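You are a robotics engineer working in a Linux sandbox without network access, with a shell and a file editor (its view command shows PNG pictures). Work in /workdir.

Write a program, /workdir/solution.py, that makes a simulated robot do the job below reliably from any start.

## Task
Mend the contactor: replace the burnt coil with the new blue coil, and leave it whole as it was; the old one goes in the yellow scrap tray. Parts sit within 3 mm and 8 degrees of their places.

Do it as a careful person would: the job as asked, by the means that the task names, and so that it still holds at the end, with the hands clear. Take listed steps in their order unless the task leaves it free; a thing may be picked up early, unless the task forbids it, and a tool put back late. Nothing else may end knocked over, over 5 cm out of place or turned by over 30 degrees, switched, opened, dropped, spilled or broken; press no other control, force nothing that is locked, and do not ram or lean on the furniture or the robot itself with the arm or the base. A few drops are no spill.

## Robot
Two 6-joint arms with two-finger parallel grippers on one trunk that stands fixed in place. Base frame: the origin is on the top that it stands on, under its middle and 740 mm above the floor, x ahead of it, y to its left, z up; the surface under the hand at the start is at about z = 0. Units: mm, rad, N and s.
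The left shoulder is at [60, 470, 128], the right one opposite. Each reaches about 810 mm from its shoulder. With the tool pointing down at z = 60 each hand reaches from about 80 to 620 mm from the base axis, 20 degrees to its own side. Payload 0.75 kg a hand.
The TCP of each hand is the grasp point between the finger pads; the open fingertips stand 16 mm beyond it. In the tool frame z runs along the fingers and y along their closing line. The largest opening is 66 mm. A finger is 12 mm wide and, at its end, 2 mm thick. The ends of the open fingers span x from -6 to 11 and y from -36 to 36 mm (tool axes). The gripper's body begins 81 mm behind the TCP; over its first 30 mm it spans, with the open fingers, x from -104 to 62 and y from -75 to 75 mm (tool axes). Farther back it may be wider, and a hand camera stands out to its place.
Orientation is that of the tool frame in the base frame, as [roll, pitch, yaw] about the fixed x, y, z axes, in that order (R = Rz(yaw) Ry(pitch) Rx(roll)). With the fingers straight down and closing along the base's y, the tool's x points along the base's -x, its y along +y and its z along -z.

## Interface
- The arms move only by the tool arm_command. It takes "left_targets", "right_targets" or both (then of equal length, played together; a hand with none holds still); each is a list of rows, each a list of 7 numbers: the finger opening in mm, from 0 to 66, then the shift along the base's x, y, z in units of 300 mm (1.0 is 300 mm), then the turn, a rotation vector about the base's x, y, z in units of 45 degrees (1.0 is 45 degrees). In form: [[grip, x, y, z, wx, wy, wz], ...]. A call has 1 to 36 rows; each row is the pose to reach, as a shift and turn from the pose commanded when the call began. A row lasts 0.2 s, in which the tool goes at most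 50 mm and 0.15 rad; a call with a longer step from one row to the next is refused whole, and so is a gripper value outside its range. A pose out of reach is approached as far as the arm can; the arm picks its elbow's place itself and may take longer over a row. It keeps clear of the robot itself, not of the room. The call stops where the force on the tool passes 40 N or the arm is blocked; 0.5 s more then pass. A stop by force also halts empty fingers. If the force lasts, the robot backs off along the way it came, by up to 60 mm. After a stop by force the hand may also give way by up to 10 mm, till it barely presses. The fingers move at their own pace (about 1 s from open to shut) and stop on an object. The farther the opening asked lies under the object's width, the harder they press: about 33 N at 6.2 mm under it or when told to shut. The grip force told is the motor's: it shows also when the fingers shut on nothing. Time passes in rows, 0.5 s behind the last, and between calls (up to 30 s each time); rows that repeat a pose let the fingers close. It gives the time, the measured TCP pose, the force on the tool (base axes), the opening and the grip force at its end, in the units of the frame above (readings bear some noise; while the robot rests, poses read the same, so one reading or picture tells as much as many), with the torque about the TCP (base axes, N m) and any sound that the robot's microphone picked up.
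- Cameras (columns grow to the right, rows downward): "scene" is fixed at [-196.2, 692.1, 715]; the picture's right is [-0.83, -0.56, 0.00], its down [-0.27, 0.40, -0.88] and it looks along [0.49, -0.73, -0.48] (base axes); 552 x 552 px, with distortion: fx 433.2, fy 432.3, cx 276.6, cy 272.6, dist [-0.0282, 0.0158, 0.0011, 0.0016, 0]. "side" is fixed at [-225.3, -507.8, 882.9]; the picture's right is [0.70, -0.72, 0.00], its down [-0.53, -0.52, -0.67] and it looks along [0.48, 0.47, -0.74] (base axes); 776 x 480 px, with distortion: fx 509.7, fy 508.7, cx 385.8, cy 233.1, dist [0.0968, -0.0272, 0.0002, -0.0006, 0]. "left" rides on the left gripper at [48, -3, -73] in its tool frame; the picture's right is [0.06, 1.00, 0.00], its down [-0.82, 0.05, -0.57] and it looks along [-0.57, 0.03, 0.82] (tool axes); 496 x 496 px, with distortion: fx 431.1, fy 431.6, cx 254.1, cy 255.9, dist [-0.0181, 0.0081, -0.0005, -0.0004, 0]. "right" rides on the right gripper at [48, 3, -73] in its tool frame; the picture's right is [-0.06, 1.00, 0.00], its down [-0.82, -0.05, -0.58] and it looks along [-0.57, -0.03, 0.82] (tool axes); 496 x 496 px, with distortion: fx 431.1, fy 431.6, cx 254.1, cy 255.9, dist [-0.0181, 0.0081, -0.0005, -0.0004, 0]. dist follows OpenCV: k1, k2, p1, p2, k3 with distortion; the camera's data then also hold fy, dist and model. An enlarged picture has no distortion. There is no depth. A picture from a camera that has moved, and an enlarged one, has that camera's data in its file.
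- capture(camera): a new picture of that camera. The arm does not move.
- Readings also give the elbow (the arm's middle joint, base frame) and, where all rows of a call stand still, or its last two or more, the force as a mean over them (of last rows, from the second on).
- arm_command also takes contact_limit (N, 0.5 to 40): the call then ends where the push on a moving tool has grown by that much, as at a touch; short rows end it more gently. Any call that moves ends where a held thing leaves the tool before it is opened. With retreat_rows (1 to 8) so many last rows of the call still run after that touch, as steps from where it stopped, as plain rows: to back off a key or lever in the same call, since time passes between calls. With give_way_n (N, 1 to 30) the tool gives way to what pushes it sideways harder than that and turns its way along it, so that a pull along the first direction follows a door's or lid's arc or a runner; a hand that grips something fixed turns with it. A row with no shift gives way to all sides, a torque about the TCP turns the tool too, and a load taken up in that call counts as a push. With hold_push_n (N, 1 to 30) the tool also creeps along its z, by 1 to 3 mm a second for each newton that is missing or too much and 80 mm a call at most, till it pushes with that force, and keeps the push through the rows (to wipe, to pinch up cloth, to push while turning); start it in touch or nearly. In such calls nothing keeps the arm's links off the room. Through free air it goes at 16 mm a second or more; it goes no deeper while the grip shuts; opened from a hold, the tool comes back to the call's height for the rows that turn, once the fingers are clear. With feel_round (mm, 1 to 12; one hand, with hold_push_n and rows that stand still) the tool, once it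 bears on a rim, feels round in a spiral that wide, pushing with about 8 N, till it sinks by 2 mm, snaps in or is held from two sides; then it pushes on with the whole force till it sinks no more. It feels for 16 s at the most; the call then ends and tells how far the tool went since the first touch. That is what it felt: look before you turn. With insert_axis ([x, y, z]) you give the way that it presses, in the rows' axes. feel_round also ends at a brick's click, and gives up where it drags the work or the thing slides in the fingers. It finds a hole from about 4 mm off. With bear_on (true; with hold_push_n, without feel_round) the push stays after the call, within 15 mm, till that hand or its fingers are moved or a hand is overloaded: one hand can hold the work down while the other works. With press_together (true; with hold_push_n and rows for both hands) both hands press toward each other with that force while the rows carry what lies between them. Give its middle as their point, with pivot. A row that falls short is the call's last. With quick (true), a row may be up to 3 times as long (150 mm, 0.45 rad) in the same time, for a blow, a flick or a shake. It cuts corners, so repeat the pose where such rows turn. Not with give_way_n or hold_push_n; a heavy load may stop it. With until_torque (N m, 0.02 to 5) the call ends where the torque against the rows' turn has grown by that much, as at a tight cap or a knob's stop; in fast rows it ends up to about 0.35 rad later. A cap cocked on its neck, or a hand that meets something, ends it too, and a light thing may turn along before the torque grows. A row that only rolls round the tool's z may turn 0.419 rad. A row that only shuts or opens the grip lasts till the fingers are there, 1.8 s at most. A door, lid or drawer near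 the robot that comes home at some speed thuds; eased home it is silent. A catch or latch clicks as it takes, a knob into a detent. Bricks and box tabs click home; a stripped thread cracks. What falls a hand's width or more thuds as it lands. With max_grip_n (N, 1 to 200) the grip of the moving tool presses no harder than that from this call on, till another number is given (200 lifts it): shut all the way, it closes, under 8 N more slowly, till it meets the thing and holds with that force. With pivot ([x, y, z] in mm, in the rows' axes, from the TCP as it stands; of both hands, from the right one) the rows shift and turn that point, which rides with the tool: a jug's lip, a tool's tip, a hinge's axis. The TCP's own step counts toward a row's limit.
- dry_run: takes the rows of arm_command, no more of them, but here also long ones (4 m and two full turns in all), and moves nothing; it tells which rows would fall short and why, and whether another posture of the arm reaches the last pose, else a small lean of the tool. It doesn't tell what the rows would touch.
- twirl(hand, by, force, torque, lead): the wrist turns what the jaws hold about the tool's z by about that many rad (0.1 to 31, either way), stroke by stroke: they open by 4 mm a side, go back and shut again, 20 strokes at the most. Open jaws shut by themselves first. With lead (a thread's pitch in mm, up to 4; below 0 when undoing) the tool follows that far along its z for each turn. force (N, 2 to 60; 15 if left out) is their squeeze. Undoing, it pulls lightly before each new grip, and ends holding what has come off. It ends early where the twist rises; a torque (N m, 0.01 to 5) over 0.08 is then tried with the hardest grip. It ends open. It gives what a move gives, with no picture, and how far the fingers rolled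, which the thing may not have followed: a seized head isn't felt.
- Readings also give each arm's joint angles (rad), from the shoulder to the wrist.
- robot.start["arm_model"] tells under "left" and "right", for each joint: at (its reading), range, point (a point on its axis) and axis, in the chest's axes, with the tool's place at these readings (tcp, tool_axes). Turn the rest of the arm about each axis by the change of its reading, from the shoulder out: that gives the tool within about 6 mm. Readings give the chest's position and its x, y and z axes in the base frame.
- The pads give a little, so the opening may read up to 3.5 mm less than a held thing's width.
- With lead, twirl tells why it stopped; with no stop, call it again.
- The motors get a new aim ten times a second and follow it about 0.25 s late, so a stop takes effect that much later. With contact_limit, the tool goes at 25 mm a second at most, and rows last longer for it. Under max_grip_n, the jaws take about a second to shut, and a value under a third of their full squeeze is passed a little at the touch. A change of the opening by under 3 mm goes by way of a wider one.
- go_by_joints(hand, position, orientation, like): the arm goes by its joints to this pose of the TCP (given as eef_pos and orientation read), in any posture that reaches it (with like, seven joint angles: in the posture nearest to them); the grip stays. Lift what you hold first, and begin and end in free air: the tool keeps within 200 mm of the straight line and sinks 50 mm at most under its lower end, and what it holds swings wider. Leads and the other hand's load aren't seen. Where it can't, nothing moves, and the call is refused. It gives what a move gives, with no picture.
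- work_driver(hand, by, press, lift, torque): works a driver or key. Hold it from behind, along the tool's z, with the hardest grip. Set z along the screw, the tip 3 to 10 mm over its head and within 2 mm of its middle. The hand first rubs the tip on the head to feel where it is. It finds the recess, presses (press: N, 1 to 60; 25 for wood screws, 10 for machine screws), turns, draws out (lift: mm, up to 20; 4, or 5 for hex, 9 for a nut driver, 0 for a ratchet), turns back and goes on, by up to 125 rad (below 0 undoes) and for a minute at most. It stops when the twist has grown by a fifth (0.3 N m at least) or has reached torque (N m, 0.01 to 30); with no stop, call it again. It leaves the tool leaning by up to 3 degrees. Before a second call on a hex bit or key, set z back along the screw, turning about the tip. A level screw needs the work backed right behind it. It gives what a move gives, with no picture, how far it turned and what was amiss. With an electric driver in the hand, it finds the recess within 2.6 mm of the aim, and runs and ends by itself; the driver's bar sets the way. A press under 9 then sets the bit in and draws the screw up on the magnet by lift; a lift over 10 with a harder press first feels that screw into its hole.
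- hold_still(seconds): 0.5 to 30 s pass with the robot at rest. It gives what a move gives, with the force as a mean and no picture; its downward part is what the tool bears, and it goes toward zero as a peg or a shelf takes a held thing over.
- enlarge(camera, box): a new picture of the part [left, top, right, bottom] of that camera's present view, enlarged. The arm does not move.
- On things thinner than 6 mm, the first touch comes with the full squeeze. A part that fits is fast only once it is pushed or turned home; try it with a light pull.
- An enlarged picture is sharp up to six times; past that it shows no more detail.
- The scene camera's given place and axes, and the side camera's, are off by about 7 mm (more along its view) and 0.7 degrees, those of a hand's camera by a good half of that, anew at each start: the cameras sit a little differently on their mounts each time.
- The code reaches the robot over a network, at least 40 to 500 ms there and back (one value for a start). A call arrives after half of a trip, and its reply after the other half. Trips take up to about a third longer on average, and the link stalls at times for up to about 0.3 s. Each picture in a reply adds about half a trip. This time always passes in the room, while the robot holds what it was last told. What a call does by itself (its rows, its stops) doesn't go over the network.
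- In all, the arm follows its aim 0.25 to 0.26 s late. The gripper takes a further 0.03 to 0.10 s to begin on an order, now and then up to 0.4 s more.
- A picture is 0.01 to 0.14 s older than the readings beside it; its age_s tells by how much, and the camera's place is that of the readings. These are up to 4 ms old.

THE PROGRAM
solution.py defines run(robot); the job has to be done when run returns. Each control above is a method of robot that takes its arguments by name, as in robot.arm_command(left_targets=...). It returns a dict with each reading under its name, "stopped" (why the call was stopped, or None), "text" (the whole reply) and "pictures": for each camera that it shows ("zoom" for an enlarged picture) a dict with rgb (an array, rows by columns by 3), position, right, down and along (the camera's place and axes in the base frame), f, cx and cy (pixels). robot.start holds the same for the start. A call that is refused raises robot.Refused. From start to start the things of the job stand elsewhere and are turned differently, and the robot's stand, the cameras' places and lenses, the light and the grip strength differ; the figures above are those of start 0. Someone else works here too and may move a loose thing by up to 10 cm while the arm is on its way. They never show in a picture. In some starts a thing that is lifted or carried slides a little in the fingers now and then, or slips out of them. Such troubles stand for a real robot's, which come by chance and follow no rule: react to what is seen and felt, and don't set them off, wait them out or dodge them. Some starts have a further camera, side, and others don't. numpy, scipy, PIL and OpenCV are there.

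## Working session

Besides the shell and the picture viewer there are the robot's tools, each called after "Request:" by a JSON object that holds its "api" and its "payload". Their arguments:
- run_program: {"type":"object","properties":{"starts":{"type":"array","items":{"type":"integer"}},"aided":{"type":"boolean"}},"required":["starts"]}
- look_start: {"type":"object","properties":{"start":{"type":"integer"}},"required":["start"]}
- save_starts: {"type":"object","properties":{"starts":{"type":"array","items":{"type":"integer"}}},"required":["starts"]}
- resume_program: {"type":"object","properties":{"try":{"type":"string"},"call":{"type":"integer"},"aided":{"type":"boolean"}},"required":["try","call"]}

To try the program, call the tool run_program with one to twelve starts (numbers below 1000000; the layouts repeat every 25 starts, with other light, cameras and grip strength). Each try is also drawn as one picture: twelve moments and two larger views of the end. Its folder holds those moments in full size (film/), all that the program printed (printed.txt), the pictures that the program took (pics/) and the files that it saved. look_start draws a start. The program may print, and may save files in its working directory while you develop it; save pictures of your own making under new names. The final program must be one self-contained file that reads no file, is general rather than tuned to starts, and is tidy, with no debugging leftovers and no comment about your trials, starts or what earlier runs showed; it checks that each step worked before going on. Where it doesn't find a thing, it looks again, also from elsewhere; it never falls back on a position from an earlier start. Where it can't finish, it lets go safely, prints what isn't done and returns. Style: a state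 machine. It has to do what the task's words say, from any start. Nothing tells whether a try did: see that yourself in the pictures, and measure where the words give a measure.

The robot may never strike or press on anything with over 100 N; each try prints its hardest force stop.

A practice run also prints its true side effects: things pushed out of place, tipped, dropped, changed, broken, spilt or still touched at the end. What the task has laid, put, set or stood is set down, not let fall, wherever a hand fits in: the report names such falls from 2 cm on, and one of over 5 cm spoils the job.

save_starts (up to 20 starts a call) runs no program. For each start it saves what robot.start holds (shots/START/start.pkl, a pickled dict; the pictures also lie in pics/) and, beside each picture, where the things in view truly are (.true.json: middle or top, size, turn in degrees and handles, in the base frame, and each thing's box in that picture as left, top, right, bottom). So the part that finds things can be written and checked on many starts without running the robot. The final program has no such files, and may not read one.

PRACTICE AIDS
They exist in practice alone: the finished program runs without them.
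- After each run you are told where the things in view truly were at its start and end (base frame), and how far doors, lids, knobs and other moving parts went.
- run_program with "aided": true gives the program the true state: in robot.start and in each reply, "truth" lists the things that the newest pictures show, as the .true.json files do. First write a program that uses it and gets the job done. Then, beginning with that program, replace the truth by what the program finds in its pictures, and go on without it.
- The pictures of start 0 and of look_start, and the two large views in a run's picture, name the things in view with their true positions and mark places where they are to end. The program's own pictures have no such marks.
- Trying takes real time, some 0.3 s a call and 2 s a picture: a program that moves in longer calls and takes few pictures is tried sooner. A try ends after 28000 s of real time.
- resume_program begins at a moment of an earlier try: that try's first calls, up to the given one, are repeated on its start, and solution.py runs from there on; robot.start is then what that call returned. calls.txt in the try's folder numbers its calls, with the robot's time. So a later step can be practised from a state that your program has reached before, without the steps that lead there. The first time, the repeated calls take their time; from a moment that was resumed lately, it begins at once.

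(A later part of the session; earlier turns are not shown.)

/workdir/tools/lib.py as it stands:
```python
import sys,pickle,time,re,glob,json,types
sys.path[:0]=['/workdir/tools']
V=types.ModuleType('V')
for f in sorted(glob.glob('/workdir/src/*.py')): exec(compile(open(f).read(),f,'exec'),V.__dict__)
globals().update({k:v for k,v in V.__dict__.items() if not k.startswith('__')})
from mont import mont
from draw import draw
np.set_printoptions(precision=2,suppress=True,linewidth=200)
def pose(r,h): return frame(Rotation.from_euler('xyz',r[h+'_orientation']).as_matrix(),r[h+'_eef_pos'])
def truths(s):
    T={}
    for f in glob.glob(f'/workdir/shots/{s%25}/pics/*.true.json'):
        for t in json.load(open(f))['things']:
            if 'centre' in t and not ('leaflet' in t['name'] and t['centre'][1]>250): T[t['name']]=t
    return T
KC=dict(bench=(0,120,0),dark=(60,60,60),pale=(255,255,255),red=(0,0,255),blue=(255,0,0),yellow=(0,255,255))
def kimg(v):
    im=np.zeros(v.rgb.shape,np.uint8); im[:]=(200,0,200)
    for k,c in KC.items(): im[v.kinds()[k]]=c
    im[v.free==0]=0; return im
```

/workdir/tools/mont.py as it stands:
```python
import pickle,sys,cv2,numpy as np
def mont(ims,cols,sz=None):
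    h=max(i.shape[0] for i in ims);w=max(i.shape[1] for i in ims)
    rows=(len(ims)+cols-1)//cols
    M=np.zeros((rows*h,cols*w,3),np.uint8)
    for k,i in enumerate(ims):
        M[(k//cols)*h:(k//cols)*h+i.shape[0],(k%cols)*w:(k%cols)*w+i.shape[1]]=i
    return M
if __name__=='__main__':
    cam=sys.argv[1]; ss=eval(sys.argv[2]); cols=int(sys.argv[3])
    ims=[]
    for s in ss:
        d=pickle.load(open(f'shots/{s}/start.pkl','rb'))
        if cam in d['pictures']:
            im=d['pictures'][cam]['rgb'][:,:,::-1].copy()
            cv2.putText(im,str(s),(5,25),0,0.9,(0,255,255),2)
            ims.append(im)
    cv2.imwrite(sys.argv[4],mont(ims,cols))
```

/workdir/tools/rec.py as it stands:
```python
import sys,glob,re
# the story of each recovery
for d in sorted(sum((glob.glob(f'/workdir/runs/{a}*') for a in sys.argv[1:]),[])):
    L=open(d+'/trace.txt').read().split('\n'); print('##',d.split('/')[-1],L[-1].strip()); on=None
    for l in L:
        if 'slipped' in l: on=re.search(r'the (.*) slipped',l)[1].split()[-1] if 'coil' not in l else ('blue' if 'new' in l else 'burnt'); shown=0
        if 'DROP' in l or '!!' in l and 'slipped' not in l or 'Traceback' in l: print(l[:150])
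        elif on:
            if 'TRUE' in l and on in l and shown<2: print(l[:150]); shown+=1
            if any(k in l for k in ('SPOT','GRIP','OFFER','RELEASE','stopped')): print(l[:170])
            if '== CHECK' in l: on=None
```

Request:
{"api": "run_program", "payload": {"starts": [54,51,55,56], "aided": true}}

```text
start 54: the program ran to its end; ended at 661 s after 375 calls; force stops 0; side effects: none; picture: runs/025_start54/film.png
truly, at the start (base frame, mm): new blue coil middle [125.0, 43.0, 13.0], turned -72.0 degrees; white coil retainer middle [250.0, -70.0, 51.0], turned -90.0 degrees; red armature middle [250.0, -70.0, 72.0], turned -90.0 degrees; grey arc cover middle [250.0, -70.0, 90.0], turned -90.0 degrees; burnt coil middle [250.0, -70.0, 33.0], turned -90.0 degrees; scrap tray top [318.0, -303.0, 4.0], turned -84.0 degrees; yellow scrap tray middle [318.0, -303.0, 15.0], turned -84.0 degrees; clear fuse cover middle [320.0, 330.0, 18.0], turned -90.0 degrees; leaflet middle [554.0, 510.0, 133.0], turned -90.0 degrees; insulating tape middle [495.0, -400.0, 10.0], turned 90.0 degrees; green fuse middle [220.0, 317.0, 15.0], turned -90.0 degrees; clear fuse cover middle [320.0, 270.0, 18.0], turned -90.0 degrees; red fuse middle [220.0, 271.0, 15.0], turned -90.0 degrees; clear fuse cover middle [320.0, 210.0, 18.0], turned -90.0 degrees; green fuse middle [220.0, 225.0, 15.0], turned -90.0 degrees; marker pen middle [595.0, -470.0, 9.0], turned 115.0 degrees
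truly, at the end (base frame, mm): new blue coil middle [250.0, -69.0, 33.0], turned -90.0 degrees; white coil retainer middle [249.0, -70.0, 51.0], turned -90.0 degrees; red armature middle [250.0, -70.0, 72.0], turned -90.0 degrees; grey arc cover middle [250.0, -70.0, 90.0], turned -90.0 degrees; burnt coil middle [320.0, -302.0, 17.0], turned -173.0 degrees; scrap tray top [319.0, -303.0, 4.0], turned -84.0 degrees; clear fuse cover middle [320.0, 330.0, 18.0], turned -90.0 degrees; yellow scrap tray middle [319.0, -303.0, 15.0], turned -84.0 degrees; clear fuse cover middle [320.0, 270.0, 18.0], turned -90.0 degrees; green fuse middle [220.0, 317.0, 15.0], turned -90.0 degrees; red fuse middle [220.0, 271.0, 15.0], turned -90.0 degrees; clear fuse cover middle [320.0, 210.0, 18.0], turned -90.0 degrees; leaflet middle [554.0, 510.0, 133.0], turned -90.0 degrees; insulating tape middle [495.0, -400.0, 10.0], turned 90.0 degrees; green fuse middle [220.0, 225.0, 15.0], turned -90.0 degrees; marker pen middle [595.0, -470.0, 9.0], turned 115.0 degrees
PARK: the arc cover slipped out of the fingers
PARK: the armature slipped out of the fingers
SCRAP: the burnt coil slipped out of the fingers
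GRASP: the new coil is no longer under the hand
PARK: the new coil slipped out of the fingers
The contactor is mended and the burnt coil lies in the scrap tray.

start 51: the program ran to its end; ended at 515 s after 238 calls; force stops 0; side effects: none; picture: runs/025_start51/film.png
truly, at the start (base frame, mm): new blue coil middle [109.0, 4.0, 13.0], turned -176.0 degrees; white coil retainer middle [250.0, -70.0, 51.0], turned -90.0 degrees; red armature middle [250.0, -70.0, 72.0], turned -90.0 degrees; grey arc cover middle [250.0, -70.0, 90.0], turned -90.0 degrees; burnt coil middle [250.0, -70.0, 33.0], turned -90.0 degrees; scrap tray top [200.0, -255.0, 4.0], turned -92.0 degrees; leaflet middle [516.0, -31.0, 133.0], turned -82.0 degrees; clear fuse cover middle [320.0, 210.0, 18.0], turned -90.0 degrees; green fuse middle [220.0, 225.0, 15.0], turned -90.0 degrees; clear fuse cover middle [320.0, 270.0, 18.0], turned -90.0 degrees; red fuse middle [220.0, 271.0, 15.0], turned -90.0 degrees; yellow scrap tray middle [200.0, -255.0, 15.0], turned -92.0 degrees; green fuse middle [220.0, 317.0, 15.0], turned -90.0 degrees; clear fuse cover middle [320.0, 330.0, 18.0], turned -90.0 degrees; insulating tape middle [495.0, -400.0, 10.0], turned 90.0 degrees
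truly, at the end (base frame, mm): new blue coil middle [109.0, 4.0, 13.0], turned -176.0 degrees; white coil retainer middle [250.0, -70.0, 51.0], turned -89.0 degrees; red armature middle [361.0, -159.0, 12.0], turned -89.0 degrees; grey arc cover middle [379.0, -25.0, 12.0], turned -80.0 degrees; burnt coil middle [250.0, -70.0, 33.0], turned -89.0 degrees; scrap tray top [200.0, -255.0, 4.0], turned -92.0 degrees; clear fuse cover middle [320.0, 330.0, 18.0], turned -90.0 degrees; clear fuse cover middle [320.0, 270.0, 18.0], turned -90.0 degrees; green fuse middle [220.0, 317.0, 15.0], turned -90.0 degrees; red fuse middle [220.0, 271.0, 15.0], turned -90.0 degrees; clear fuse cover middle [320.0, 210.0, 18.0], turned -90.0 degrees; green fuse middle [220.0, 225.0, 15.0], turned -90.0 degrees; leaflet middle [554.0, 510.0, 133.0], turned -90.0 degrees; yellow scrap tray middle [200.0, -255.0, 15.0], turned -92.0 degrees; insulating tape middle [495.0, -400.0, 10.0], turned 90.0 degrees; marker pen middle [595.0, -470.0, 9.0], turned 115.0 degrees
PARK: the arc cover slipped out of the fingers
PARK: the armature slipped out of the fingers
GRASP: the fingers did not get the armature
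GRASP: the fingers did not get the armature
GRASP: the fingers did not get the armature
GRASP: the fingers did not get the armature
Not done: park the armature, park the retainer, scrap the burnt coil, fit the new coil, fit the retainer, fit the armature, fit the arc cover

start 55: the program ran to its end; ended at 688 s after 411 calls; force stops 0; side effects: none; picture: runs/025_start55/film.png
truly, at the start (base frame, mm): new blue coil middle [311.0, 90.0, 13.0], turned 43.0 degrees; white coil retainer middle [250.0, -70.0, 51.0], turned -90.0 degrees; red armature middle [250.0, -70.0, 72.0], turned -90.0 degrees; grey arc cover middle [250.0, -70.0, 90.0], turned -90.0 degrees; burnt coil middle [250.0, -70.0, 33.0], turned -90.0 degrees; scrap tray top [136.0, -283.0, 4.0], turned -114.0 degrees; leaflet middle [491.0, -106.0, 133.0], turned -89.0 degrees; clear fuse cover middle [320.0, 210.0, 18.0], turned -90.0 degrees; yellow scrap tray middle [136.0, -283.0, 15.0], turned -114.0 degrees; green fuse middle [220.0, 225.0, 15.0], turned -90.0 degrees; insulating tape middle [495.0, -400.0, 10.0], turned 90.0 degrees; clear fuse cover middle [320.0, 270.0, 18.0], turned -90.0 degrees; red fuse middle [220.0, 271.0, 15.0], turned -90.0 degrees; marker pen middle [595.0, -470.0, 9.0], turned 115.0 degrees
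truly, at the end (base frame, mm): new blue coil middle [250.0, -70.0, 33.0], turned 90.0 degrees; white coil retainer middle [250.0, -71.0, 51.0], turned -90.0 degrees; red armature middle [250.0, -69.0, 72.0], turned 90.0 degrees; grey arc cover middle [250.0, -70.0, 90.0], turned 90.0 degrees; burnt coil middle [134.0, -283.0, 17.0], turned -84.0 degrees; scrap tray top [136.0, -283.0, 4.0], turned -114.0 degrees; clear fuse cover middle [320.0, 330.0, 18.0], turned -90.0 degrees; clear fuse cover middle [320.0, 270.0, 18.0], turned -90.0 degrees; green fuse middle [220.0, 317.0, 15.0], turned -90.0 degrees; red fuse middle [220.0, 271.0, 15.0], turned -90.0 degrees; clear fuse cover middle [320.0, 210.0, 18.0], turned -90.0 degrees; green fuse middle [220.0, 225.0, 15.0], turned -90.0 degrees; insulating tape middle [495.0, -400.0, 10.0], turned 90.0 degrees; leaflet middle [554.0, 510.0, 133.0], turned -90.0 degrees; yellow scrap tray middle [136.0, -283.0, 15.0], turned -114.0 degrees; leaflet middle [491.0, -106.0, 133.0], turned -89.0 degrees
PARK: the arc cover slipped out of the fingers
PARK: the armature slipped out of the fingers
PARK: the retainer slipped out of the fingers
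SCRAP: the burnt coil slipped out of the fingers
The contactor is mended and the burnt coil lies in the scrap tray.

start 56: the program ran to its end; ended at 777 s after 404 calls; force stops 0; side effects: none; picture: runs/025_start56/film.png
truly, at the start (base frame, mm): new blue coil middle [310.0, 51.0, 13.0], turned -157.0 degrees; white coil retainer middle [250.0, -70.0, 51.0], turned -90.0 degrees; red armature middle [250.0, -70.0, 72.0], turned -90.0 degrees; grey arc cover middle [250.0, -70.0, 90.0], turned -90.0 degrees; burnt coil middle [250.0, -70.0, 33.0], turned -90.0 degrees; scrap tray top [133.0, -291.0, 4.0], turned -101.0 degrees; leaflet middle [554.0, 510.0, 133.0], turned -90.0 degrees; clear fuse cover middle [320.0, 330.0, 18.0], turned -90.0 degrees; insulating tape middle [495.0, -400.0, 10.0], turned 90.0 degrees; clear fuse cover middle [320.0, 270.0, 18.0], turned -90.0 degrees; green fuse middle [220.0, 317.0, 15.0], turned -90.0 degrees; yellow scrap tray middle [133.0, -291.0, 15.0], turned -101.0 degrees; leaflet middle [553.0, -68.0, 133.0], turned -94.0 degrees; red fuse middle [220.0, 271.0, 15.0], turned -90.0 degrees; clear fuse cover middle [320.0, 210.0, 18.0], turned -90.0 degrees; green fuse middle [220.0, 225.0, 15.0], turned -90.0 degrees
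truly, at the end (base frame, mm): new blue coil middle [251.0, -69.0, 33.0], turned -90.0 degrees; white coil retainer middle [250.0, -70.0, 51.0], turned -90.0 degrees; red armature middle [251.0, -68.0, 72.0], turned -90.0 degrees; grey arc cover middle [250.0, -70.0, 90.0], turned -90.0 degrees; burnt coil middle [134.0, -293.0, 17.0], turned -71.0 degrees; scrap tray top [133.0, -291.0, 4.0], turned -101.0 degrees; clear fuse cover middle [320.0, 330.0, 18.0], turned -90.0 degrees; clear fuse cover middle [320.0, 270.0, 18.0], turned -90.0 degrees; green fuse middle [220.0, 317.0, 15.0], turned -90.0 degrees; red fuse middle [220.0, 271.0, 15.0], turned -90.0 degrees; clear fuse cover middle [320.0, 210.0, 18.0], turned -90.0 degrees; insulating tape middle [495.0, -400.0, 10.0], turned 90.0 degrees; green fuse middle [220.0, 225.0, 15.0], turned -90.0 degrees; leaflet middle [554.0, 510.0, 133.0], turned -90.0 degrees; yellow scrap tray middle [133.0, -291.0, 15.0], turned -101.0 degrees; marker pen middle [595.0, -470.0, 9.0], turned 115.0 degrees
PARK: the new coil slipped out of the fingers
PARK: the arc cover slipped out of the fingers
LIFT: the retainer slipped out of the fingers
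SCRAP: the burnt coil slipped out of the fingers
The contactor is mended and the burnt coil lies in the scrap tray.
```

```bash
cd /workdir && python tools/rec.py 025 | cut -c1-190
```

```text
## 025_start51 514.7 cpu 141 pictures 51
  41.2 DROP nasty arc cover (326.8 -65.2 145.1 y-94.4 t46.1)
  53.0       TRUE grey arc cover [325.0, -52.0, 27.0] -97.0 90
  53.0   SPOT v13 arc cover (325.9 -52.3 25.1 y-96.4 t90.1) 22s
  53.0   GRIP right across [ 0.  0. -1.] along [ 0. -1.  0.] at [ 3.  10.  16.1] gape [27.8  5.3] spare 31
  84.6   SPOT v14 arc cover (325.9 -52.4 27.2 y-96.4 t89.2) 21s
 119.6       TRUE grey arc cover [324.0, -55.0, 44.0] -97.0 90
 119.6 == OFFER arc cover
 157.5 == RELEASE arc cover
 203.7 DROP nasty armature (279.8 -85.0 155.0 y-90.9 t49.5)
 215.6       TRUE red armature [372.0, -179.0, 12.0] -87.0 180
 215.6   SPOT v28 armature no 12s
 229.8   SPOT v29 armature (370.1 -179.6 12.8 y-86.2 t105.5) 14s
 229.8   GRIP right across [0. 0. 1.] along [0. 1. 0.] at [  2.9 -10.   12. ] gape [36.   3.3] spare 0
 253.5   SPOT v30 armature (372.2 -178.7 9.1 y-86.2 t179.4) 15s
 253.5   GRIP right across [0. 1. 0.] along [-0.  0.  1.] at [-3.  0.  2.] gape [66.   4.8] spare 23
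 277.4   SPOT v31 armature (373.2 -178.5 9.9 y-86.3 t178.8) 13s
 300.9       TRUE red armature [372.0, -180.0, 31.0] -87.0 179
 300.9 == OFFER armature
 334.8 !! Setback('the fingers did not get the armature')
 345.7 == OFFER armature
 381.9 !! Setback('the fingers did not get the armature')
 392.9 == OFFER armature
 427.5 !! Setback('the fingers did not get the armature')
 438.6 == OFFER armature
 473.7 !! Setback('the fingers did not get the armature')
## 025_start54 661.2 cpu 213 pictures 107
  41.5 DROP nasty arc cover (240.8 -67.7 154.7 y-87.7 t53.0)
  54.7       TRUE grey arc cover [141.0, -123.0, 12.0] -74.0 180
  54.7   SPOT v13 arc cover (148.6 -122.4 5.8 y-73.1 t1.7) 21s
  54.7   GRIP right across [ 0. -1.  0.] along [-0.  0. -1.] at [-2.6  0.  26.1] gape [66.   5.6] spare 52
  77.7   SPOT v14 arc cover (147.6 -121.4 11.0 y-73.4 t179.7) 22s
  77.7   GRIP right across [0. 1. 0.] along [-0.  0.  1.] at [-3.  0.  2.] gape [66.   6.3] spare 52
 102.4   SPOT v15 arc cover (147.5 -121.3 11.2 y-73.5 t179.7) 21s
 135.4       TRUE grey arc cover [141.0, -125.0, 33.0] -75.0 180
 135.4 == OFFER arc cover
 168.8 == RELEASE arc cover
 225.8 DROP nasty armature (379.8 -68.7 75.3 y-83.4 t47.2)
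 237.7       TRUE red armature [389.0, -27.0, 12.0] -77.0 0
 237.7   SPOT v30 armature (394.3 -21.2 12.9 y-76.0 t0.4) 13s
 237.7   GRIP right across [ 0. -1.  0.] along [ 0.  0. -1.] at [-3.1  0.  22. ] gape [66.   8.7] spare 12
 252.4   SPOT v31 armature (395.5 -22.0 14.0 y-76.0 t0.1) 14s
 276.9       TRUE red armature [387.0, -29.0, 26.0] -77.0 1
 343.1 DROP nasty burnt coil (281.8 -96.9 142.2 y-85.1 t45.5)
 354.5       TRUE burnt coil [333.0, 10.0, 13.0] -159.0 0
 354.5   SPOT v48 burnt coil no 13s
 369.6   SPOT v49 burnt coil (338.2 16.4 10.4 y-160.3 t1.5) 13s
 385.6   GRIP right across [0. 1. 0.] along [ 0.  0. -1.] at [ 2.7  0.  28.6] gape [66.  5.] spare 12
 391.8   SPOT v51 burnt coil (337.7 14.6 12.5 y-158.3 t0.5) 15s
 418.3       TRUE burnt coil [331.0, 7.0, 25.0] -159.0 1
 444.4 !! Setback('the new coil is no longer under the hand')
 480.6 DROP nasty new coil (176.6 130.1 104.6 y89.6 t50.9)
 500.9       TRUE new blue coil [166.0, 61.0, 13.0] -165.0 0
 500.9   SPOT v66 new coil (170.7 64.0 11.0 y15.8 t0.9) 7s
 500.9   GRIP right across [0. 1. 0.] along [ 0.  0. -1.] at [ 2.9  0.  28.5] gape [66. 11.] spare 28
 511.5   SPOT v67 new coil (170.3 63.5 11.5 y15.1 t0.7) 10s
 533.4       TRUE new blue coil [165.0, 59.0, 26.0] -165.0 1
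## 025_start55 688.0 cpu 197 pictures 120
  93.0 DROP arc cover (293.0 -190.6 110.2 y-90.2 t0.1)
  99.6       TRUE grey arc cover [251.0, -294.0, 12.0] 63.0 180
  99.6   SPOT v19 arc cover (261.4 -297.5 13.8 y-116.3 t176.3) 19s
  99.6   GRIP right across [0. 1. 0.] along [-0.1  0.   1. ] at [-2.4  0.   1.8] gape [66.   6.3] spare 93
 122.3   SPOT v20 arc cover (260.9 -297.1 11.8 y-117.0 t179.6) 24s
 157.5       TRUE grey arc cover [250.0, -295.0, 36.0] 63.0 180
 157.5 == OFFER arc cover
 186.9 == RELEASE arc cover
 243.7 DROP armature (291.9 -220.1 93.1 y-90.2 t0.6)
 250.4       TRUE red armature [276.0, -232.0, 16.0] 91.0 90
 250.4   SPOT v34 armature (285.9 -235.3 19.2 y-89.2 t92.0) 14s
 250.4   GRIP right across [0. 0. 1.] along [-0.1 -1.   0. ] at [-2.5 10.1 12. ] gape [66.  11.4] spare 74
 267.1   SPOT v35 armature (285.3 -235.7 19.9 y-89.3 t91.3) 15s
 295.0       TRUE red armature [274.0, -233.0, 39.0] 91.0 90
 295.0 == OFFER armature
 328.1 == RELEASE armature
 380.4 DROP retainer (148.8 -27.8 101.4 y-90.3 t1.6)
 387.0       TRUE white coil retainer [87.0, -60.0, 5.0] -115.0 0
 387.0   SPOT v51 retainer (99.3 -64.1 11.7 y-114.5 t5.5) 9s
 387.0   GRIP right across [ 0. -1.  0.] along [ 0.1  0.  -1. ] at [-5.2  0.  18.9] gape [66.   9.6] spare -2
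 398.5   SPOT v52 retainer (96.2 -62.2 7.6 y-115.2 t7.0) 9s
 419.9       TRUE white coil retainer [86.0, -62.0, 25.0] -115.0 1
 461.1 DROP nasty burnt coil (215.6 -173.9 138.7 y-87.7 t36.3)
 472.9       TRUE burnt coil [133.0, -166.0, 13.0] -79.0 180
 472.9   SPOT v64 burnt coil (142.8 -166.4 9.1 y-79.1 t1.2) 15s
 490.1   GRIP right across [ 0. -1.  0.] along [ 0.  0. -1.] at [-3.3  0.  28.4] gape [66.  10.2] spare 74
 494.4   SPOT v66 burnt coil (143.3 -167.3 12.0 y-79.2 t0.2) 13s
 518.2       TRUE burnt coil [132.0, -166.0, 35.0] -79.0 180
## 025_start56 777.1 cpu 264 pictures 121
  43.6 DROP nasty new coil (312.4 31.1 146.2 y39.2 t51.2)
  61.9       TRUE new blue coil [327.0, 134.0, 25.0] -119.0 90
  61.9   SPOT v13 new coil no 16s
  80.6   SPOT v14 new coil (321.1 144.1 14.4 y74.0 t90.8) 15s
  80.6   GRIP left across [0. 1. 0.] along [-1.  0.  0.] at [15.5  0.   9.8] gape [66. 11.] spare 83
 104.7   SPOT v15 new coil (328.3 127.6 24.8 y156.4 t92.5) 15s
 104.7   GRIP left across [0. 1. 0.] along [-1.  0.  0.] at [15.4  0.   9.3] gape [66. 11.] spare 83
 121.6   SPOT v16 new coil (328.5 126.6 24.7 y156.1 t92.6) 14s
 145.8       TRUE new blue coil [327.0, 136.0, 42.0] 135.0 89
 145.8 == OFFER new coil
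 177.2 == RELEASE new coil
 226.6 DROP nasty arc cover (193.7 -70.4 153.9 y-90.5 t39.1)
 239.0       TRUE grey arc cover [177.0, -101.0, 12.0] -85.0 0
 239.0   SPOT v30 arc cover (172.1 -99.9 10.2 y-84.5 t0.5) 24s
 239.0   GRIP right across [0. 1. 0.] along [-0.2  0.  -1. ] at [44.1  0.  26.1] gape [66.   3.3] spare 30
 276.9   SPOT v31 arc cover (172.2 -100.4 11.6 y-84.5 t0.2) 20s
 309.6       TRUE grey arc cover [175.0, -102.0, 33.0] -85.0 1
 375.4 DROP nasty retainer (229.4 -61.9 159.5 y-97.0 t56.1)
 388.6       TRUE white coil retainer [190.0, -36.0, 7.0] -91.0 8
 388.6   SPOT v46 retainer (184.7 -33.5 4.1 y-91.0 t7.4) 13s
 388.6   GRIP right across [-1.  0.  0.] along [ 0.  -0.1 -1. ] at [ 0.   4.8 18.2] gape [66.   3.2] spare 78
 407.1   SPOT v47 retainer (185.2 -35.0 6.8 y-90.9 t9.8) 11s
 429.2       TRUE white coil retainer [190.0, -36.0, 26.0] -91.0 8
 468.8 DROP nasty burnt coil (224.3 -66.3 148.5 y-90.0 t56.2)
 482.4       TRUE burnt coil [173.0, -48.0, 15.0] -56.0 4
 482.4   SPOT v58 burnt coil no 13s
 496.9   SPOT v59 burnt coil (167.8 -47.2 13.8 y-55.8 t3.0) 14s
 514.7   GRIP left across [0. 1. 0.] along [ 0.4  0.  -0.9] at [-15.2   0.   30.3] gape [56.   3.1] spare 22
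 529.9   SPOT v61 burnt coil (169.3 -53.6 14.0 y-55.7 t4.5) 15s
 557.0       TRUE burnt coil [173.0, -46.0, 30.0] -56.0 4
 585.8   GRIP right across [ 0. -1.  0.] along [ 0.  0. -1.] at [-3.   0.  28.5] gape [66.   8.4] spare 18
```

```bash
cd /workdir && awk '$1>=277 && $1<=384' runs/025_start51/trace.txt | cut -c1-200; cat tools/show.py; cat tools/pics.py
```

```text
 277.4  r #116 cmd n9 g66 (372.5 -208.8 83.0 y-86.9 t1.1) o66.0 F [ 2.8  0.9 -1. ]   
 277.4    v31 housing 0.95/166 (250.6 -72.2 -0.8 y-89.6 t0.1) d 1.9 0.2 m2
 277.4    v31 armature 0.89/174 (372.9 -178.5 21.9 y-86.3 t178.8) d 1.1 0.7 m0
 277.4    v31 armature 1.00/2 (251.8 -70.7 59.6 y-90.2 t0.5) d 0.5 0.7 m0
 277.4    v31 armature 0.88/175 (373.0 -178.9 21.9 y93.7 t178.5) d 1.3 3.2 m0
 277.4    v31 armature 0.86/175 (373.3 -179.2 27.2 y93.7 t176.6) d 15.4 23.8 m15
 277.4    v31 armature 0.73/171 (372.4 -166.7 17.8 y92.8 t170.9) d 7.1 5.4 m2
 277.4    v31 armature 0.63/173 (365.3 -181.0 8.4 y93.7 t91.8) d 9.9 3.0 m4
 277.4    v31 armature 0.72/176 (381.7 -180.5 9.9 y-86.5 t94.5) d 8.8 4.6 m3
 277.4    v31 armature 0.65/177 (374.1 -187.4 26.0 y94.5 t172.1) d 18.1 6.7 m13
 277.4    v31 armature 0.80/171 (373.7 -179.4 24.4 y93.4 t171.7) d 15.1 21.1 m13
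 277.4    v31 armature 0.74/209 (375.5 -178.4 22.1 y-86.4 t170.1) d 8.1 18.0 m6
 277.4    v31 armature 0.74/200 (365.6 -180.7 21.8 y93.7 t150.8) d 6.7 3.9 m2
 277.4    v31 armature 0.81/188 (360.9 -182.1 20.2 y93.7 t114.9) d 4.2 3.7 m1
 277.4    v31 armature 0.84/179 (373.8 -179.9 24.0 y-86.2 t176.3) d 11.2 18.8 m8
 277.4    v31 armature 0.80/194 (365.5 -180.1 20.1 y93.8 t151.0) d 15.3 4.7 m9
 277.4   SPOT v31 armature (373.2 -178.5 9.9 y-86.3 t178.8) 13s
 277.4 == GRASP armature
 291.7  r #118 cmd n3 g66 (371.0 -175.7 85.7 y-86.2 t1.3) o66.0 F [-2.7 -3.3  0.4]   
 294.1  r #119 cmd n8 g66 (372.5 -174.2 51.1 y-86.1 t1.5) o66.0 F [1.3 0.2 2. ] cont=20  
 294.1    v32 housing 0.86/103 (251.4 -70.7 0.2 y-89.8 t0.0) d 0.2 0.0 m0
 294.1    v32 armature 0.88/134 (373.2 -179.2 22.4 y-86.4 t179.1) d 0.9 0.7 m0
 296.4  r #121 cmd n7 g66 (371.4 -176.5 19.5 y-86.6 t1.0) o66.0 F [-0.2  0.1  1.4] cont=20  
 297.2  r #122 cmd n1 g66 (373.2 -176.9 19.3 y-86.5 t1.0) o66.0 F [-1.  -0.9  0.4]   
 297.2    v33 housing 1.00/27 (251.4 -70.7 0.1 y-89.7 t0.0) d 0.2 0.0 m0
 297.2    v33 armature 0.95/146 (372.9 -178.3 22.6 y-86.3 t179.1) d 0.8 0.4 m0
 299.4  r #124 cmd n2 g0 (374.0 -176.0 19.1 y-86.3 t1.1) o31.2 F [-0.9 -0.9  2.6]   
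 299.4 == LIFT armature
 300.9  r #125 cmd n5 g0 (373.7 -176.9 38.1 y-86.2 t1.1) o31.2 F [-0.3 -1.  -4.4]   
 300.9       TRUE red armature [372.0, -180.0, 31.0] -87.0 179
 300.9    v34 armature 0.96/126 (374.1 -179.1 41.3 y-86.3 t178.7) d 0.5 0.7 m1
 300.9 == OFFER armature
 303.6  r #127 cmd n4 g0 (374.4 -176.3 77.8 y-86.2 t1.1) o31.2 F [ 0.8  1.7 -4.7]   
 306.6  r #128 cmd n12 g0 (241.1 -257.9 245.3 y-122.8 t1.7) o31.2 F [ 0.5 -0.4 -3.6]   
 310.4  r #129 swing (241.7 -42.8 218.1 y-16.1 t90.8) [0.9 0.1 0.  2.3 2.3 1.  0.6] 
 311.2  r #130 cmd n1 g0 (240.1 -42.4 223.0 y-117.5 t92.3) o31.2 F [-0.8 -1.3 -2.5]   
 311.2       TRUE red armature [238.0, -33.0, 228.0] -124.0 88
 311.2    v35 armature 1.00/125 (239.8 -45.0 225.2 y-117.8 t87.9) d 0.6 0.3 m0
 311.2    v35 housing 1.00/19 (250.9 -72.2 -0.7 y-89.8 t0.2) d 1.7 0.2 m1
 314.3  l #132 cmd n10 g66 (242.8 265.8 238.5 y122.7 t1.5) o66.0 F [-1.8  1.8 -1.6]   
 315.1  l #133 cmd n1 g66 (243.2 256.7 238.6 y122.6 t0.3) o66.0 F [-1.5  2.4 -2.9]   
 318.1  l #134 swing (243.2 116.9 264.3 y173.5 t90.4) [ 0.7 -0.2  0.   2.4  2.   1.   0.8] 
 319.0  l #135 cmd n1 g66 (241.6 116.6 250.7 y-98.6 t87.3) o66.0 F [ 3.6 -2.9 -0.9]   
 320.4  l #136 cmd n4 g66 (241.8 44.8 252.7 y-103.4 t87.4) o66.0 F [-1.2  3.9 -0.4]   
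 320.4       TRUE red armature [239.0, -32.0, 229.0] -124.0 88
 320.4    v36 housing 0.93/418 (257.2 -69.2 -1.3 y-88.1 t0.3) d 6.5 1.2 m4
 320.4    v36 armature 0.81/261 (239.9 -45.9 229.0 y-120.6 t87.9) d 3.9 1.1 m0
 320.4 == GRASP armature
 323.0  l #138 cmd n2 g66 (242.7 43.5 232.2 y-140.7 t88.4) o66.0 F [-0.4 -0.3  2.3]   
 325.3  l #139 cmd n8 g66 (239.7 7.8 225.3 y-107.4 t87.8) o66.0 F [-1.5  4.1  0.6] cont=20  
 326.0  l #140 cmd n1 g66 (240.9 6.2 227.1 y-115.7 t87.9) o66.0 F [-1.3  3.2 -0.8]   
 326.0       TRUE red armature [239.0, -32.0, 230.0] -123.0 88
 326.0    v37 housing 0.95/376 (251.4 -71.5 -0.6 y-88.8 t0.2) d 1.0 0.2 m1
 326.0    v37 armature 0.82/244 (239.8 -46.7 228.6 y-126.8 t88.0) d 0.9 0.6 m0
 328.3  l #142 cmd n6 g66 (240.3 -20.3 225.8 y-129.6 t87.9) o66.0 F [-1.3  4.3 -0.3] cont=20  
 328.3    v38 housing 0.84/301 (251.6 -71.4 -0.3 y-88.9 t0.1) d 0.7 0.1 m1
 328.3    v38 armature 0.78/243 (239.8 -46.3 228.2 y-120.0 t87.2) d 0.4 0.8 m0
 334.8  l #144 cmd n2 g0 (240.8 -21.9 226.3 y-128.0 t87.8) o43.8 F [-0.3  3.7  0.6]   
 334.8 !! Setback('the fingers did not get the armature')
 334.8 == RECOVER armature
 336.1  l #145 cmd n2 g66 (241.2 -22.2 226.6 y-126.8 t88.0) o65.6 F [-1.5  2.8  0.8]   
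 337.5  l #146 cmd n4 g66 (241.1 8.9 227.7 y-128.8 t87.9) o65.6 F [ 3.1 -3.6 -2. ]   
 338.9  l #147 cmd n4 g66 (240.7 78.5 234.0 y-131.7 t88.0) o65.6 F [ 2.  -3.7 -1. ]   
 342.1  l #148 swing (236.6 269.6 233.3 y119.4 t5.0) [ 0.9 -0.3  0.   1.8  0.   1.6 -0.1] 
 344.9  l #149 cmd n11 g66 (304.9 395.0 234.4 y179.8 t0.6) o65.6 F [ 0.3 -0.4  0.5]   
 345.7  l #150 cmd n1 g66 (311.1 399.8 227.6 y179.8 t0.3) o65.6 F [-0.8 -0.9  0.6]   
 345.7 == OFFER armature
 347.6  r #151 cmd n4 g0 (242.2 -109.8 219.2 y-106.8 t92.3) o31.5 F [ 3.   2.9 -3.3]   
 351.1  r #152 swing (240.4 -257.3 231.0 y-125.3 t1.1) [ 0.9 -0.3  0.   1.8  0.   1.6 -0.1] 
 352.0  r #153 cmd n2 g0 (241.4 -259.6 240.5 y-122.7 t0.3) o31.5 F [ 0.4  0.3 -4.4]   
 355.8  r #154 swing (242.2 -44.8 218.1 y-17.7 t90.9) [0.9 0.  0.  2.3 2.3 1.  0.6] 
 356.5  r #155 cmd n1 g0 (238.2 -43.8 221.5 y-116.5 t92.0) o31.5 F [-1.5 -2.2 -1.3]   
 356.5       TRUE red armature [237.0, -34.0, 226.0] -125.0 88
 356.5    v39 armature 1.00/125 (237.9 -46.0 223.8 y-119.9 t88.1) d 0.4 0.2 m0
 356.5    v39 housing 0.94/26 (250.9 -72.0 -0.7 y-89.8 t0.2) d 1.6 0.2 m1
 359.6  l #157 cmd n10 g66 (243.0 266.4 239.9 y123.0 t1.8) o65.6 F [-2.1  3.2 -2.8]   
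 360.3  l #158 cmd n1 g66 (242.2 258.7 239.5 y122.7 t0.2) o65.6 F [-3.2  2.3 -2.5]   
 363.4  l #159 swing (238.4 114.8 263.9 y173.4 t90.4) [ 0.7 -0.2  0.   2.4  2.   1.   0.8] 
 364.2  l #160 cmd n1 g66 (241.2 114.3 250.6 y-100.6 t88.1) o65.6 F [ 3.3 -1.3 -0.3]   
 365.7  l #161 cmd n4 g66 (239.1 44.9 248.5 y-102.2 t87.6) o65.6 F [-0.8  3.9 -0.5]   
 365.7       TRUE red armature [237.0, -34.0, 227.0] -123.0 88
 365.7    v40 housing 0.94/458 (252.5 -71.9 0.7 y-88.7 t0.0) d 0.9 0.1 m1
 365.7    v40 armature 0.84/260 (238.6 -46.7 227.4 y-133.9 t88.6) d 3.8 2.9 m0
 365.7 == GRASP armature
 367.7  l #163 cmd n2 g66 (238.7 42.9 230.4 y-145.9 t88.9) o65.6 F [0.5 0.  1. ]   
 370.0  l #164 cmd n8 g66 (236.4 6.8 222.5 y-125.6 t88.6) o65.6 F [-1.7  2.2  0.7] cont=20  
 370.8  l #165 cmd n1 g66 (236.7 4.5 222.4 y-122.1 t88.1) o65.6 F [ 0.1  0.2 -3.4]   
 371.6  l #166 cmd n1 g66 (236.5 4.6 225.1 y-129.7 t88.6) o65.6 F [-0.7 -0.3 -2.2]   
 371.6    v41 housing 0.92/371 (251.4 -71.3 -0.5 y-88.9 t0.1) d 0.9 0.1 m1
 371.6    v41 armature 0.81/245 (238.2 -48.0 226.0 y-128.6 t88.2) d 1.9 0.5 m1
 374.4  l #168 cmd n6 g66 (238.3 -19.2 227.3 y-145.9 t88.8) o65.6 F [-1.9  4.8 -0.2] cont=20  
 375.2  l #169 cmd n1 g66 (237.6 -22.4 224.4 y-120.8 t88.1) o65.6 F [-1.5  3.9 -0.5]   
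 375.2       TRUE red armature [237.0, -33.0, 227.0] -122.0 88
 375.2    v42 housing 0.82/298 (251.6 -71.6 -0.1 y-88.8 t0.0) d 0.3 0.0 m0
 375.2    v42 armature 0.77/244 (238.1 -47.3 226.1 y-117.7 t87.4) d 0.5 0.9 m0
 381.9  l #171 cmd n2 g0 (238.1 -23.2 224.3 y-126.0 t88.1) o43.6 F [-1.1  5.2 -0.3]   
 381.9 !! Setback('the fingers did not get the armature')
 381.9 == RECOVER armature
 383.2  l #172 cmd n2 g66 (237.6 -23.5 224.4 y-124.8 t88.1) o65.7 F [-1.2  1.4 -0.2]   
from lib import *
# show.py run cols scale n[:name] ...
SH=dict(housing=housing_shape(),cover=cover_shape(),armature=armature_shape(),retainer=retainer_shape(),burnt=coil_shape('burnt','brown','steel'),new=coil_shape('blue','blue','brass'),tray=tray_shape())
def load(run): return pickle.load(open(glob.glob(f'/workdir/runs/{run}')[0]+'/log.pkl','rb'))
def view(L,n,f=None):
    d=L['views'][n]; F=[x for x in L['fits'] if x['n']==n]; f=f or (F[-1] if F else None); T=f['cam'] if f else np.eye(4)
    v=View(dict(rgb=cv2.imdecode(d['jpg'],1),f=d['focal'][0],fy=d['focal'][1],cx=d['centre'][0],cy=d['centre'][1],right=T[:3,0],down=T[:3,1],along=T[:3,2],position=T[:3,3]))
    if f: v.free=np.unpackbits(f['free'])[:v.free.size].reshape(v.free.shape).copy()
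    return v
if __name__=='__main__':
    ims=[]
    for a in sys.argv[3:]:
        if 'start' in a: L=load(a); continue
        n,_,name=a.partition(':'); n=int(n); F=[x for x in L['fits'] if x['n']==n and x['name']==name]
        f=max(F,key=lambda x:x['sup']*x['count']) if F else None; v=view(L,n,f)
        ims.append(draw(V,v,[(SH[name],f['pose'])] if f else [],float(sys.argv[2]),0.75,text=f"{a} "+(f"{f['sup']:.2f}/{f['count']}" if f else '')))
    cv2.imwrite('/workdir/view/a.png',mont(ims,int(sys.argv[1])))
import sys,glob,cv2
sys.path.insert(0,'/workdir/tools')
from mont import mont
# pics.py RUN cols scale from to
fs=[f for f in sorted(glob.glob(f'/workdir/runs/{sys.argv[1]}/pics/*.png')) if int(sys.argv[4])<=int(f.split('/')[-1][:3])<=int(sys.argv[5])]
ims=[]
for f in fs:
    im=cv2.resize(cv2.imread(f),None,fx=float(sys.argv[3]),fy=float(sys.argv[3]),interpolation=cv2.INTER_AREA); cv2.putText(im,f.split('/')[-1][:5],(4,16),0,0.5,(0,255,255),1); ims.append(im)
cv2.imwrite('/workdir/view/a.png',mont(ims,int(sys.argv[2])))
```

```bash
cd /workdir/tools && python show.py 3 0.9 025_start51 33:armature 34:armature 35:armature 36:armature 37:armature 38:armature; cat ../src/b_shapes.py
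```

```text
# ---------------------------------------------------------------- shapes of the things

# Log brightness, log(red / green) and log(blue / green) of each material.
MATERIALS = {
    'bench': (4.8, -0.16, -0.12), 'steel': (4.9, 0.0, 0.0), 'black': (3.7, 0.0, 0.0),
    'core': (4.4, 0.0, 0.0), 'brass': (4.8, 0.3, -0.7), 'red': (4.3, 0.9, 0.0),
    'white': (5.3, 0.0, -0.08), 'grey': (4.8, 0.0, 0.0), 'blue': (4.5, -0.55, 0.6),
    'burnt': (3.6, 0.05, 0.0), 'brown': (4.1, 0.3, -0.22), 'yellow': (4.8, 0.2, -1.3),
    'shade': (3.6, 0.0, 0.0), 'any': (np.nan, np.nan, np.nan),
}
SIDE_SHADING = 0.35
FINGERTIP = 16.0


class Shape:
    """A rigid thing: boxes that hide what is behind them, and points along its edges."""

    def __init__(self):
        self.boxes = np.zeros((0, 6))
        self.colours = np.zeros((0, 3))
        self.discs = np.zeros(0, bool)
        self.points = np.zeros((0, 3))
        self.tangents = np.zeros((0, 3))
        self.level_only = self.steep_only = slice(0)    # points that make good edges in some attitudes only

    def _edge(self, points, tangents):
        self.points = np.vstack([self.points, points])
        self.tangents = np.vstack([self.tangents, np.broadcast_to(tangents, points.shape)])

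    def _solid(self, material, x, y, half_x, half_y, low, high, disc=False):
        self.boxes = np.vstack([self.boxes, [x - half_x, y - half_y, low, x + half_x, y + half_y, high]])
        self.colours = np.vstack([self.colours, MATERIALS[material]])
        self.discs = np.r_[self.discs, disc]

    def line(self, start, end, trim=1.0, pitch=2.5):
        start, end = np.array(start, float), np.array(end, float)
        length = norm(end - start)
        count = max(0, round((length - 2 * trim) / pitch))
        along = trim + (np.arange(count) + 0.5) / count * (length - 2 * trim)
        self._edge(start + along[:, None] * unit(end - start), unit(end - start))

    def box(self, material, x, y, half_x, half_y, low, high, edges='top', trim=1.0, pitch=2.5):
        self._solid(material, x, y, half_x, half_y, low, high)
        corners = [(x + i * half_x, y + j * half_y) for i, j in ((1, 1), (-1, 1), (-1, -1), (1, -1))]
        for here, there in zip(corners, corners[1:] + corners[:1]):
            if 'top' in edges:
                self.line((*here, high), (*there, high), trim, pitch)
            if 'foot' in edges:
                self.line((*here, low), (*there, low), trim, pitch)
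            if 'upright' in edges:
                self.line((*here, low), (*here, high), 1.0, pitch)

    def disc(self, material, x, y, radius, low, high):
        self._solid(material, x, y, radius, radius, low, high, True)
        angle = np.arange(10) * math.pi / 5
        cos, sin, zero = np.cos(angle), np.sin(angle), np.zeros(10)
        self._edge(np.c_[x + radius * cos, y + radius * sin, zero + high], np.c_[-sin, cos, zero])

    def joined(self, other, height):
        both = Shape()
        both.boxes = np.vstack([self.boxes, other.boxes + [0, 0, height] * 2])
        both.colours = np.vstack([self.colours, other.colours])
        both.discs = np.r_[self.discs, other.discs]
        both.points = np.vstack([self.points, other.points + [0, 0, height]])
        both.tangents = np.vstack([self.tangents, other.tangents])
        return both

    def marked(self, pose):
        """The mask of the points that show as edges at this pose."""
        mask = np.ones(len(self.points), bool)
        mask[self.steep_only if abs(pose[2, 2]) > 0.7 else self.level_only] = False
        return mask

    def distance(self, pose, points):
        """How far the nearest of the points is from the shape; below 0 inside it."""
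        local = apply(inv(pose), points)[:, None]
        return np.maximum(self.boxes[:, :3] - local, local - self.boxes[:, 3:]).max(2).min()

    def cast(self, pose, origin, rays):
        """How far along each ray the shape is met, and its colour there."""
        boxes = np.float32(self.boxes - np.tile(apply(inv(pose), origin), 2)).T[:, :, None]
        rays = np.ascontiguousarray((rays @ pose[:3, :3]).T, np.float32)[:, None]
        rays[abs(rays) < 1e-9] = 1e-9
        one, two = boxes[:3] / rays, boxes[3:] / rays
        entries = np.minimum(one, two)
        near, far = entries.max(0), np.maximum(one, two).min(0)
        met = (near <= far) & (near > 0)
        discs = boxes[:, self.discs]
        off = near[self.discs] * rays[:2] - (discs[:2] + discs[3:5]) / 2
        met[self.discs] &= np.hypot(*off) < (discs[3] - discs[0]) / 2
        near = np.where(met, near, np.inf)
        first, each = near.argmin(0), np.arange(near.shape[1])
        colours = self.colours[first]
        colours[:, 0] -= SIDE_SHADING * (1 - abs(pose[2, entries[:, first, each].argmax(0)]))
        return near[first, each], colours


# Each shape has its origin in the middle of its foot, x along its length and z up.

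def housing_shape():
    shape = Shape()
    shape.box('steel', 0, 0, 74.9, 49.8, 0, 3.7, 'top', 5, 4)
    shape.box('black', 0, 0, 51.6, 37.6, 3.7, 20, 'top foot', 3, 4)
    for x, half in ((-34.2, 5.2), (0, 8.3), (34.2, 5.2)):
        shape.box('black', x, 0, half, 8.8, 20, 54.8, '')
        shape.box('core', x, 0, half, 8.8, 54.8, 55)
    for end in (-1, 1):
        shape.box('black', end * 47.25, 0, 4.55, 26.7, 20, 69.2, 'upright', pitch=4)
        for side in (-1, 1):
            shape.line((end * 47.25 + side * 4.55, -6.8, 69.2), (end * 47.25 + side * 4.55, 6.8, 69.2))
            shape.box('black', end * 47.25, side * 16.75, 4.55, 9.95, 69.2, 85.2, 'upright top')
            shape.disc('any', end * 67, side * 41, 4.3, 3.7, 4.9)
        for x in (-30, 0, 30):
            shape.box('brass', x, end * 32.7, 7, 4.8, 20, 20.8, pitch=2)
    return shape


def cover_shape():
    shape = Shape()
    shape.box('grey', 0, 0, 55.8, 26.7, 8.2, 24, 'top foot upright', 3)
    for side in (-1, 1):
        shape.box('grey', side * 54.4, 0, 1.4, 26.7, 0, 8.2, 'foot upright')
    shape.level_only = slice(len(shape.points), None)
    for x, y, side in itertools.product((-27, 0, 27), (13.1, 18.1, 23.1), (-1, 1)):
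        shape.box('shade', x, side * y, 7.2, 1.4, 8.18, 24.02, 'top foot', 0.5, 3)
    return shape


def armature_shape():
    shape = Shape()
    shape.box('red', 0, 0, 41.2, 16.1, 9.7, 22.2, 'top foot', 3)
    shape.box('black', 0, 0, 40.4, 9.2, 0.2, 9.7, '')
    shape.box('core', 0, 0, 40.4, 9.2, 0, 0.2, 'foot')
    for end in (-1, 1):
        shape.box('red', end * 45.85, 0, 4.65, 6.1, 9.7, 17, 'top foot')
    for x in (-27, 0, 27):
        shape.box('brass', x, 0, 4.8, 14.9, 22.2, 23.6)
        for side in (-1, 1):
            shape.disc('steel', x, side * 11, 2.9, 23.6, 24)
    return shape


def retainer_shape():
    shape = Shape()
    shape.box('white', 0, 0, 25.9, 17.9, 0, 9, 'top foot', 4, 2)
    shape.box('any', 0, 0, 8.7, 9.7, -0.02, 9.02, 'top foot', pitch=2)
    for end in (-1, 1):
        shape.disc('any', end * 18, 0, 2.8, 8.9, 9.02)
    return shape


def coil_shape(bobbin, winding, pads):
    shape = Shape()
    shape.box(bobbin, 0, 0, 24.9, 22, 23.5, 26, 'top', 4, 2)
    shape.box(bobbin, 0, 0, 24.9, 22, 0, 2.5, 'foot', 4, 2)
    shape.box('any', 0, 0, 8.6, 9.5, -0.02, 26.02, 'top foot', pitch=2)
    for end in (-1, 1):
        shape.box(pads, end * 18, -end * 17.5, 4.4, 2.9, 26, 26.2, trim=0.7, pitch=1.5)
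    shape.steep_only = slice(len(shape.points), None)
    shape.box(winding, 0, 0, 23.5, 20.5, 2.5, 23.5, 'top foot upright', 4, 2)
    return shape


def bench_shape():
    shape = Shape()
    shape.box('bench', 0, 0, 2000, 2000, -500, -2, '')
    return shape


def tray_shape():
    shape = Shape()
    shape.box('yellow', 0, 0, 64.8, 54.8, 0, 4, 'foot', 12, 2)
    for side in (-1, 1):
        shape.box('yellow', side * 63.3, 0, 1.5, 54.8, 4, 30, '')
        shape.box('yellow', 0, side * 53.3, 64.8, 1.5, 4, 30, '')
        shape.line((side * 64.8, -55, 30), (side * 64.8, 55, 30), 12, 1.5)
        shape.line((-65, side * 54.8, 30), (65, side * 54.8, 30), 12, 1.5)
    return shape


@functools.cache
def gripper_shape(opening):
    """The room that fingers, body and camera take up, in the tool frame."""
    shape = Shape()
    for side, back in itertools.product((-1, 1), range(0, 96, 6)):
        thick, end = 2 + 0.45 * (back + 3), FINGERTIP - back
        shape.box('black', 4 - 0.09 * back, side * (opening + thick) / 2, 5.5 + 0.275 * back, thick / 2,
                  end - 6, end, trim=0, pitch=max(2, back / 4))
    for x, half_x, half_y, end in ((0, 30, 75, -81), (-21, 83, 25, -81), (52, 15, 20, -55)):
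        shape.box('black', x, 0, half_x, half_y, -130, end, trim=0, pitch=10)
    return shape


def finger_outlines(opening):
    """For each finger, in the tool frame: the edge that the hand's camera sees, from outer to inner."""
    outline = np.array([(15, 15.5, -15), (9.3, 0.1, 16), (-0.9, 0, 15.8), (-25, 6.7, -50)])
    return [(outline + [0, opening / 2, 0]) * [1, side, 1] for side in (-1, 1)]


def finger_shape(opening):
    shape = Shape()
    one, other = finger_outlines(opening)
    for outline in (one[::-1], other):
        for start, end in zip(outline, outline[1:]):
            shape.line(start, end, 0.6, 1)
    return shape
```

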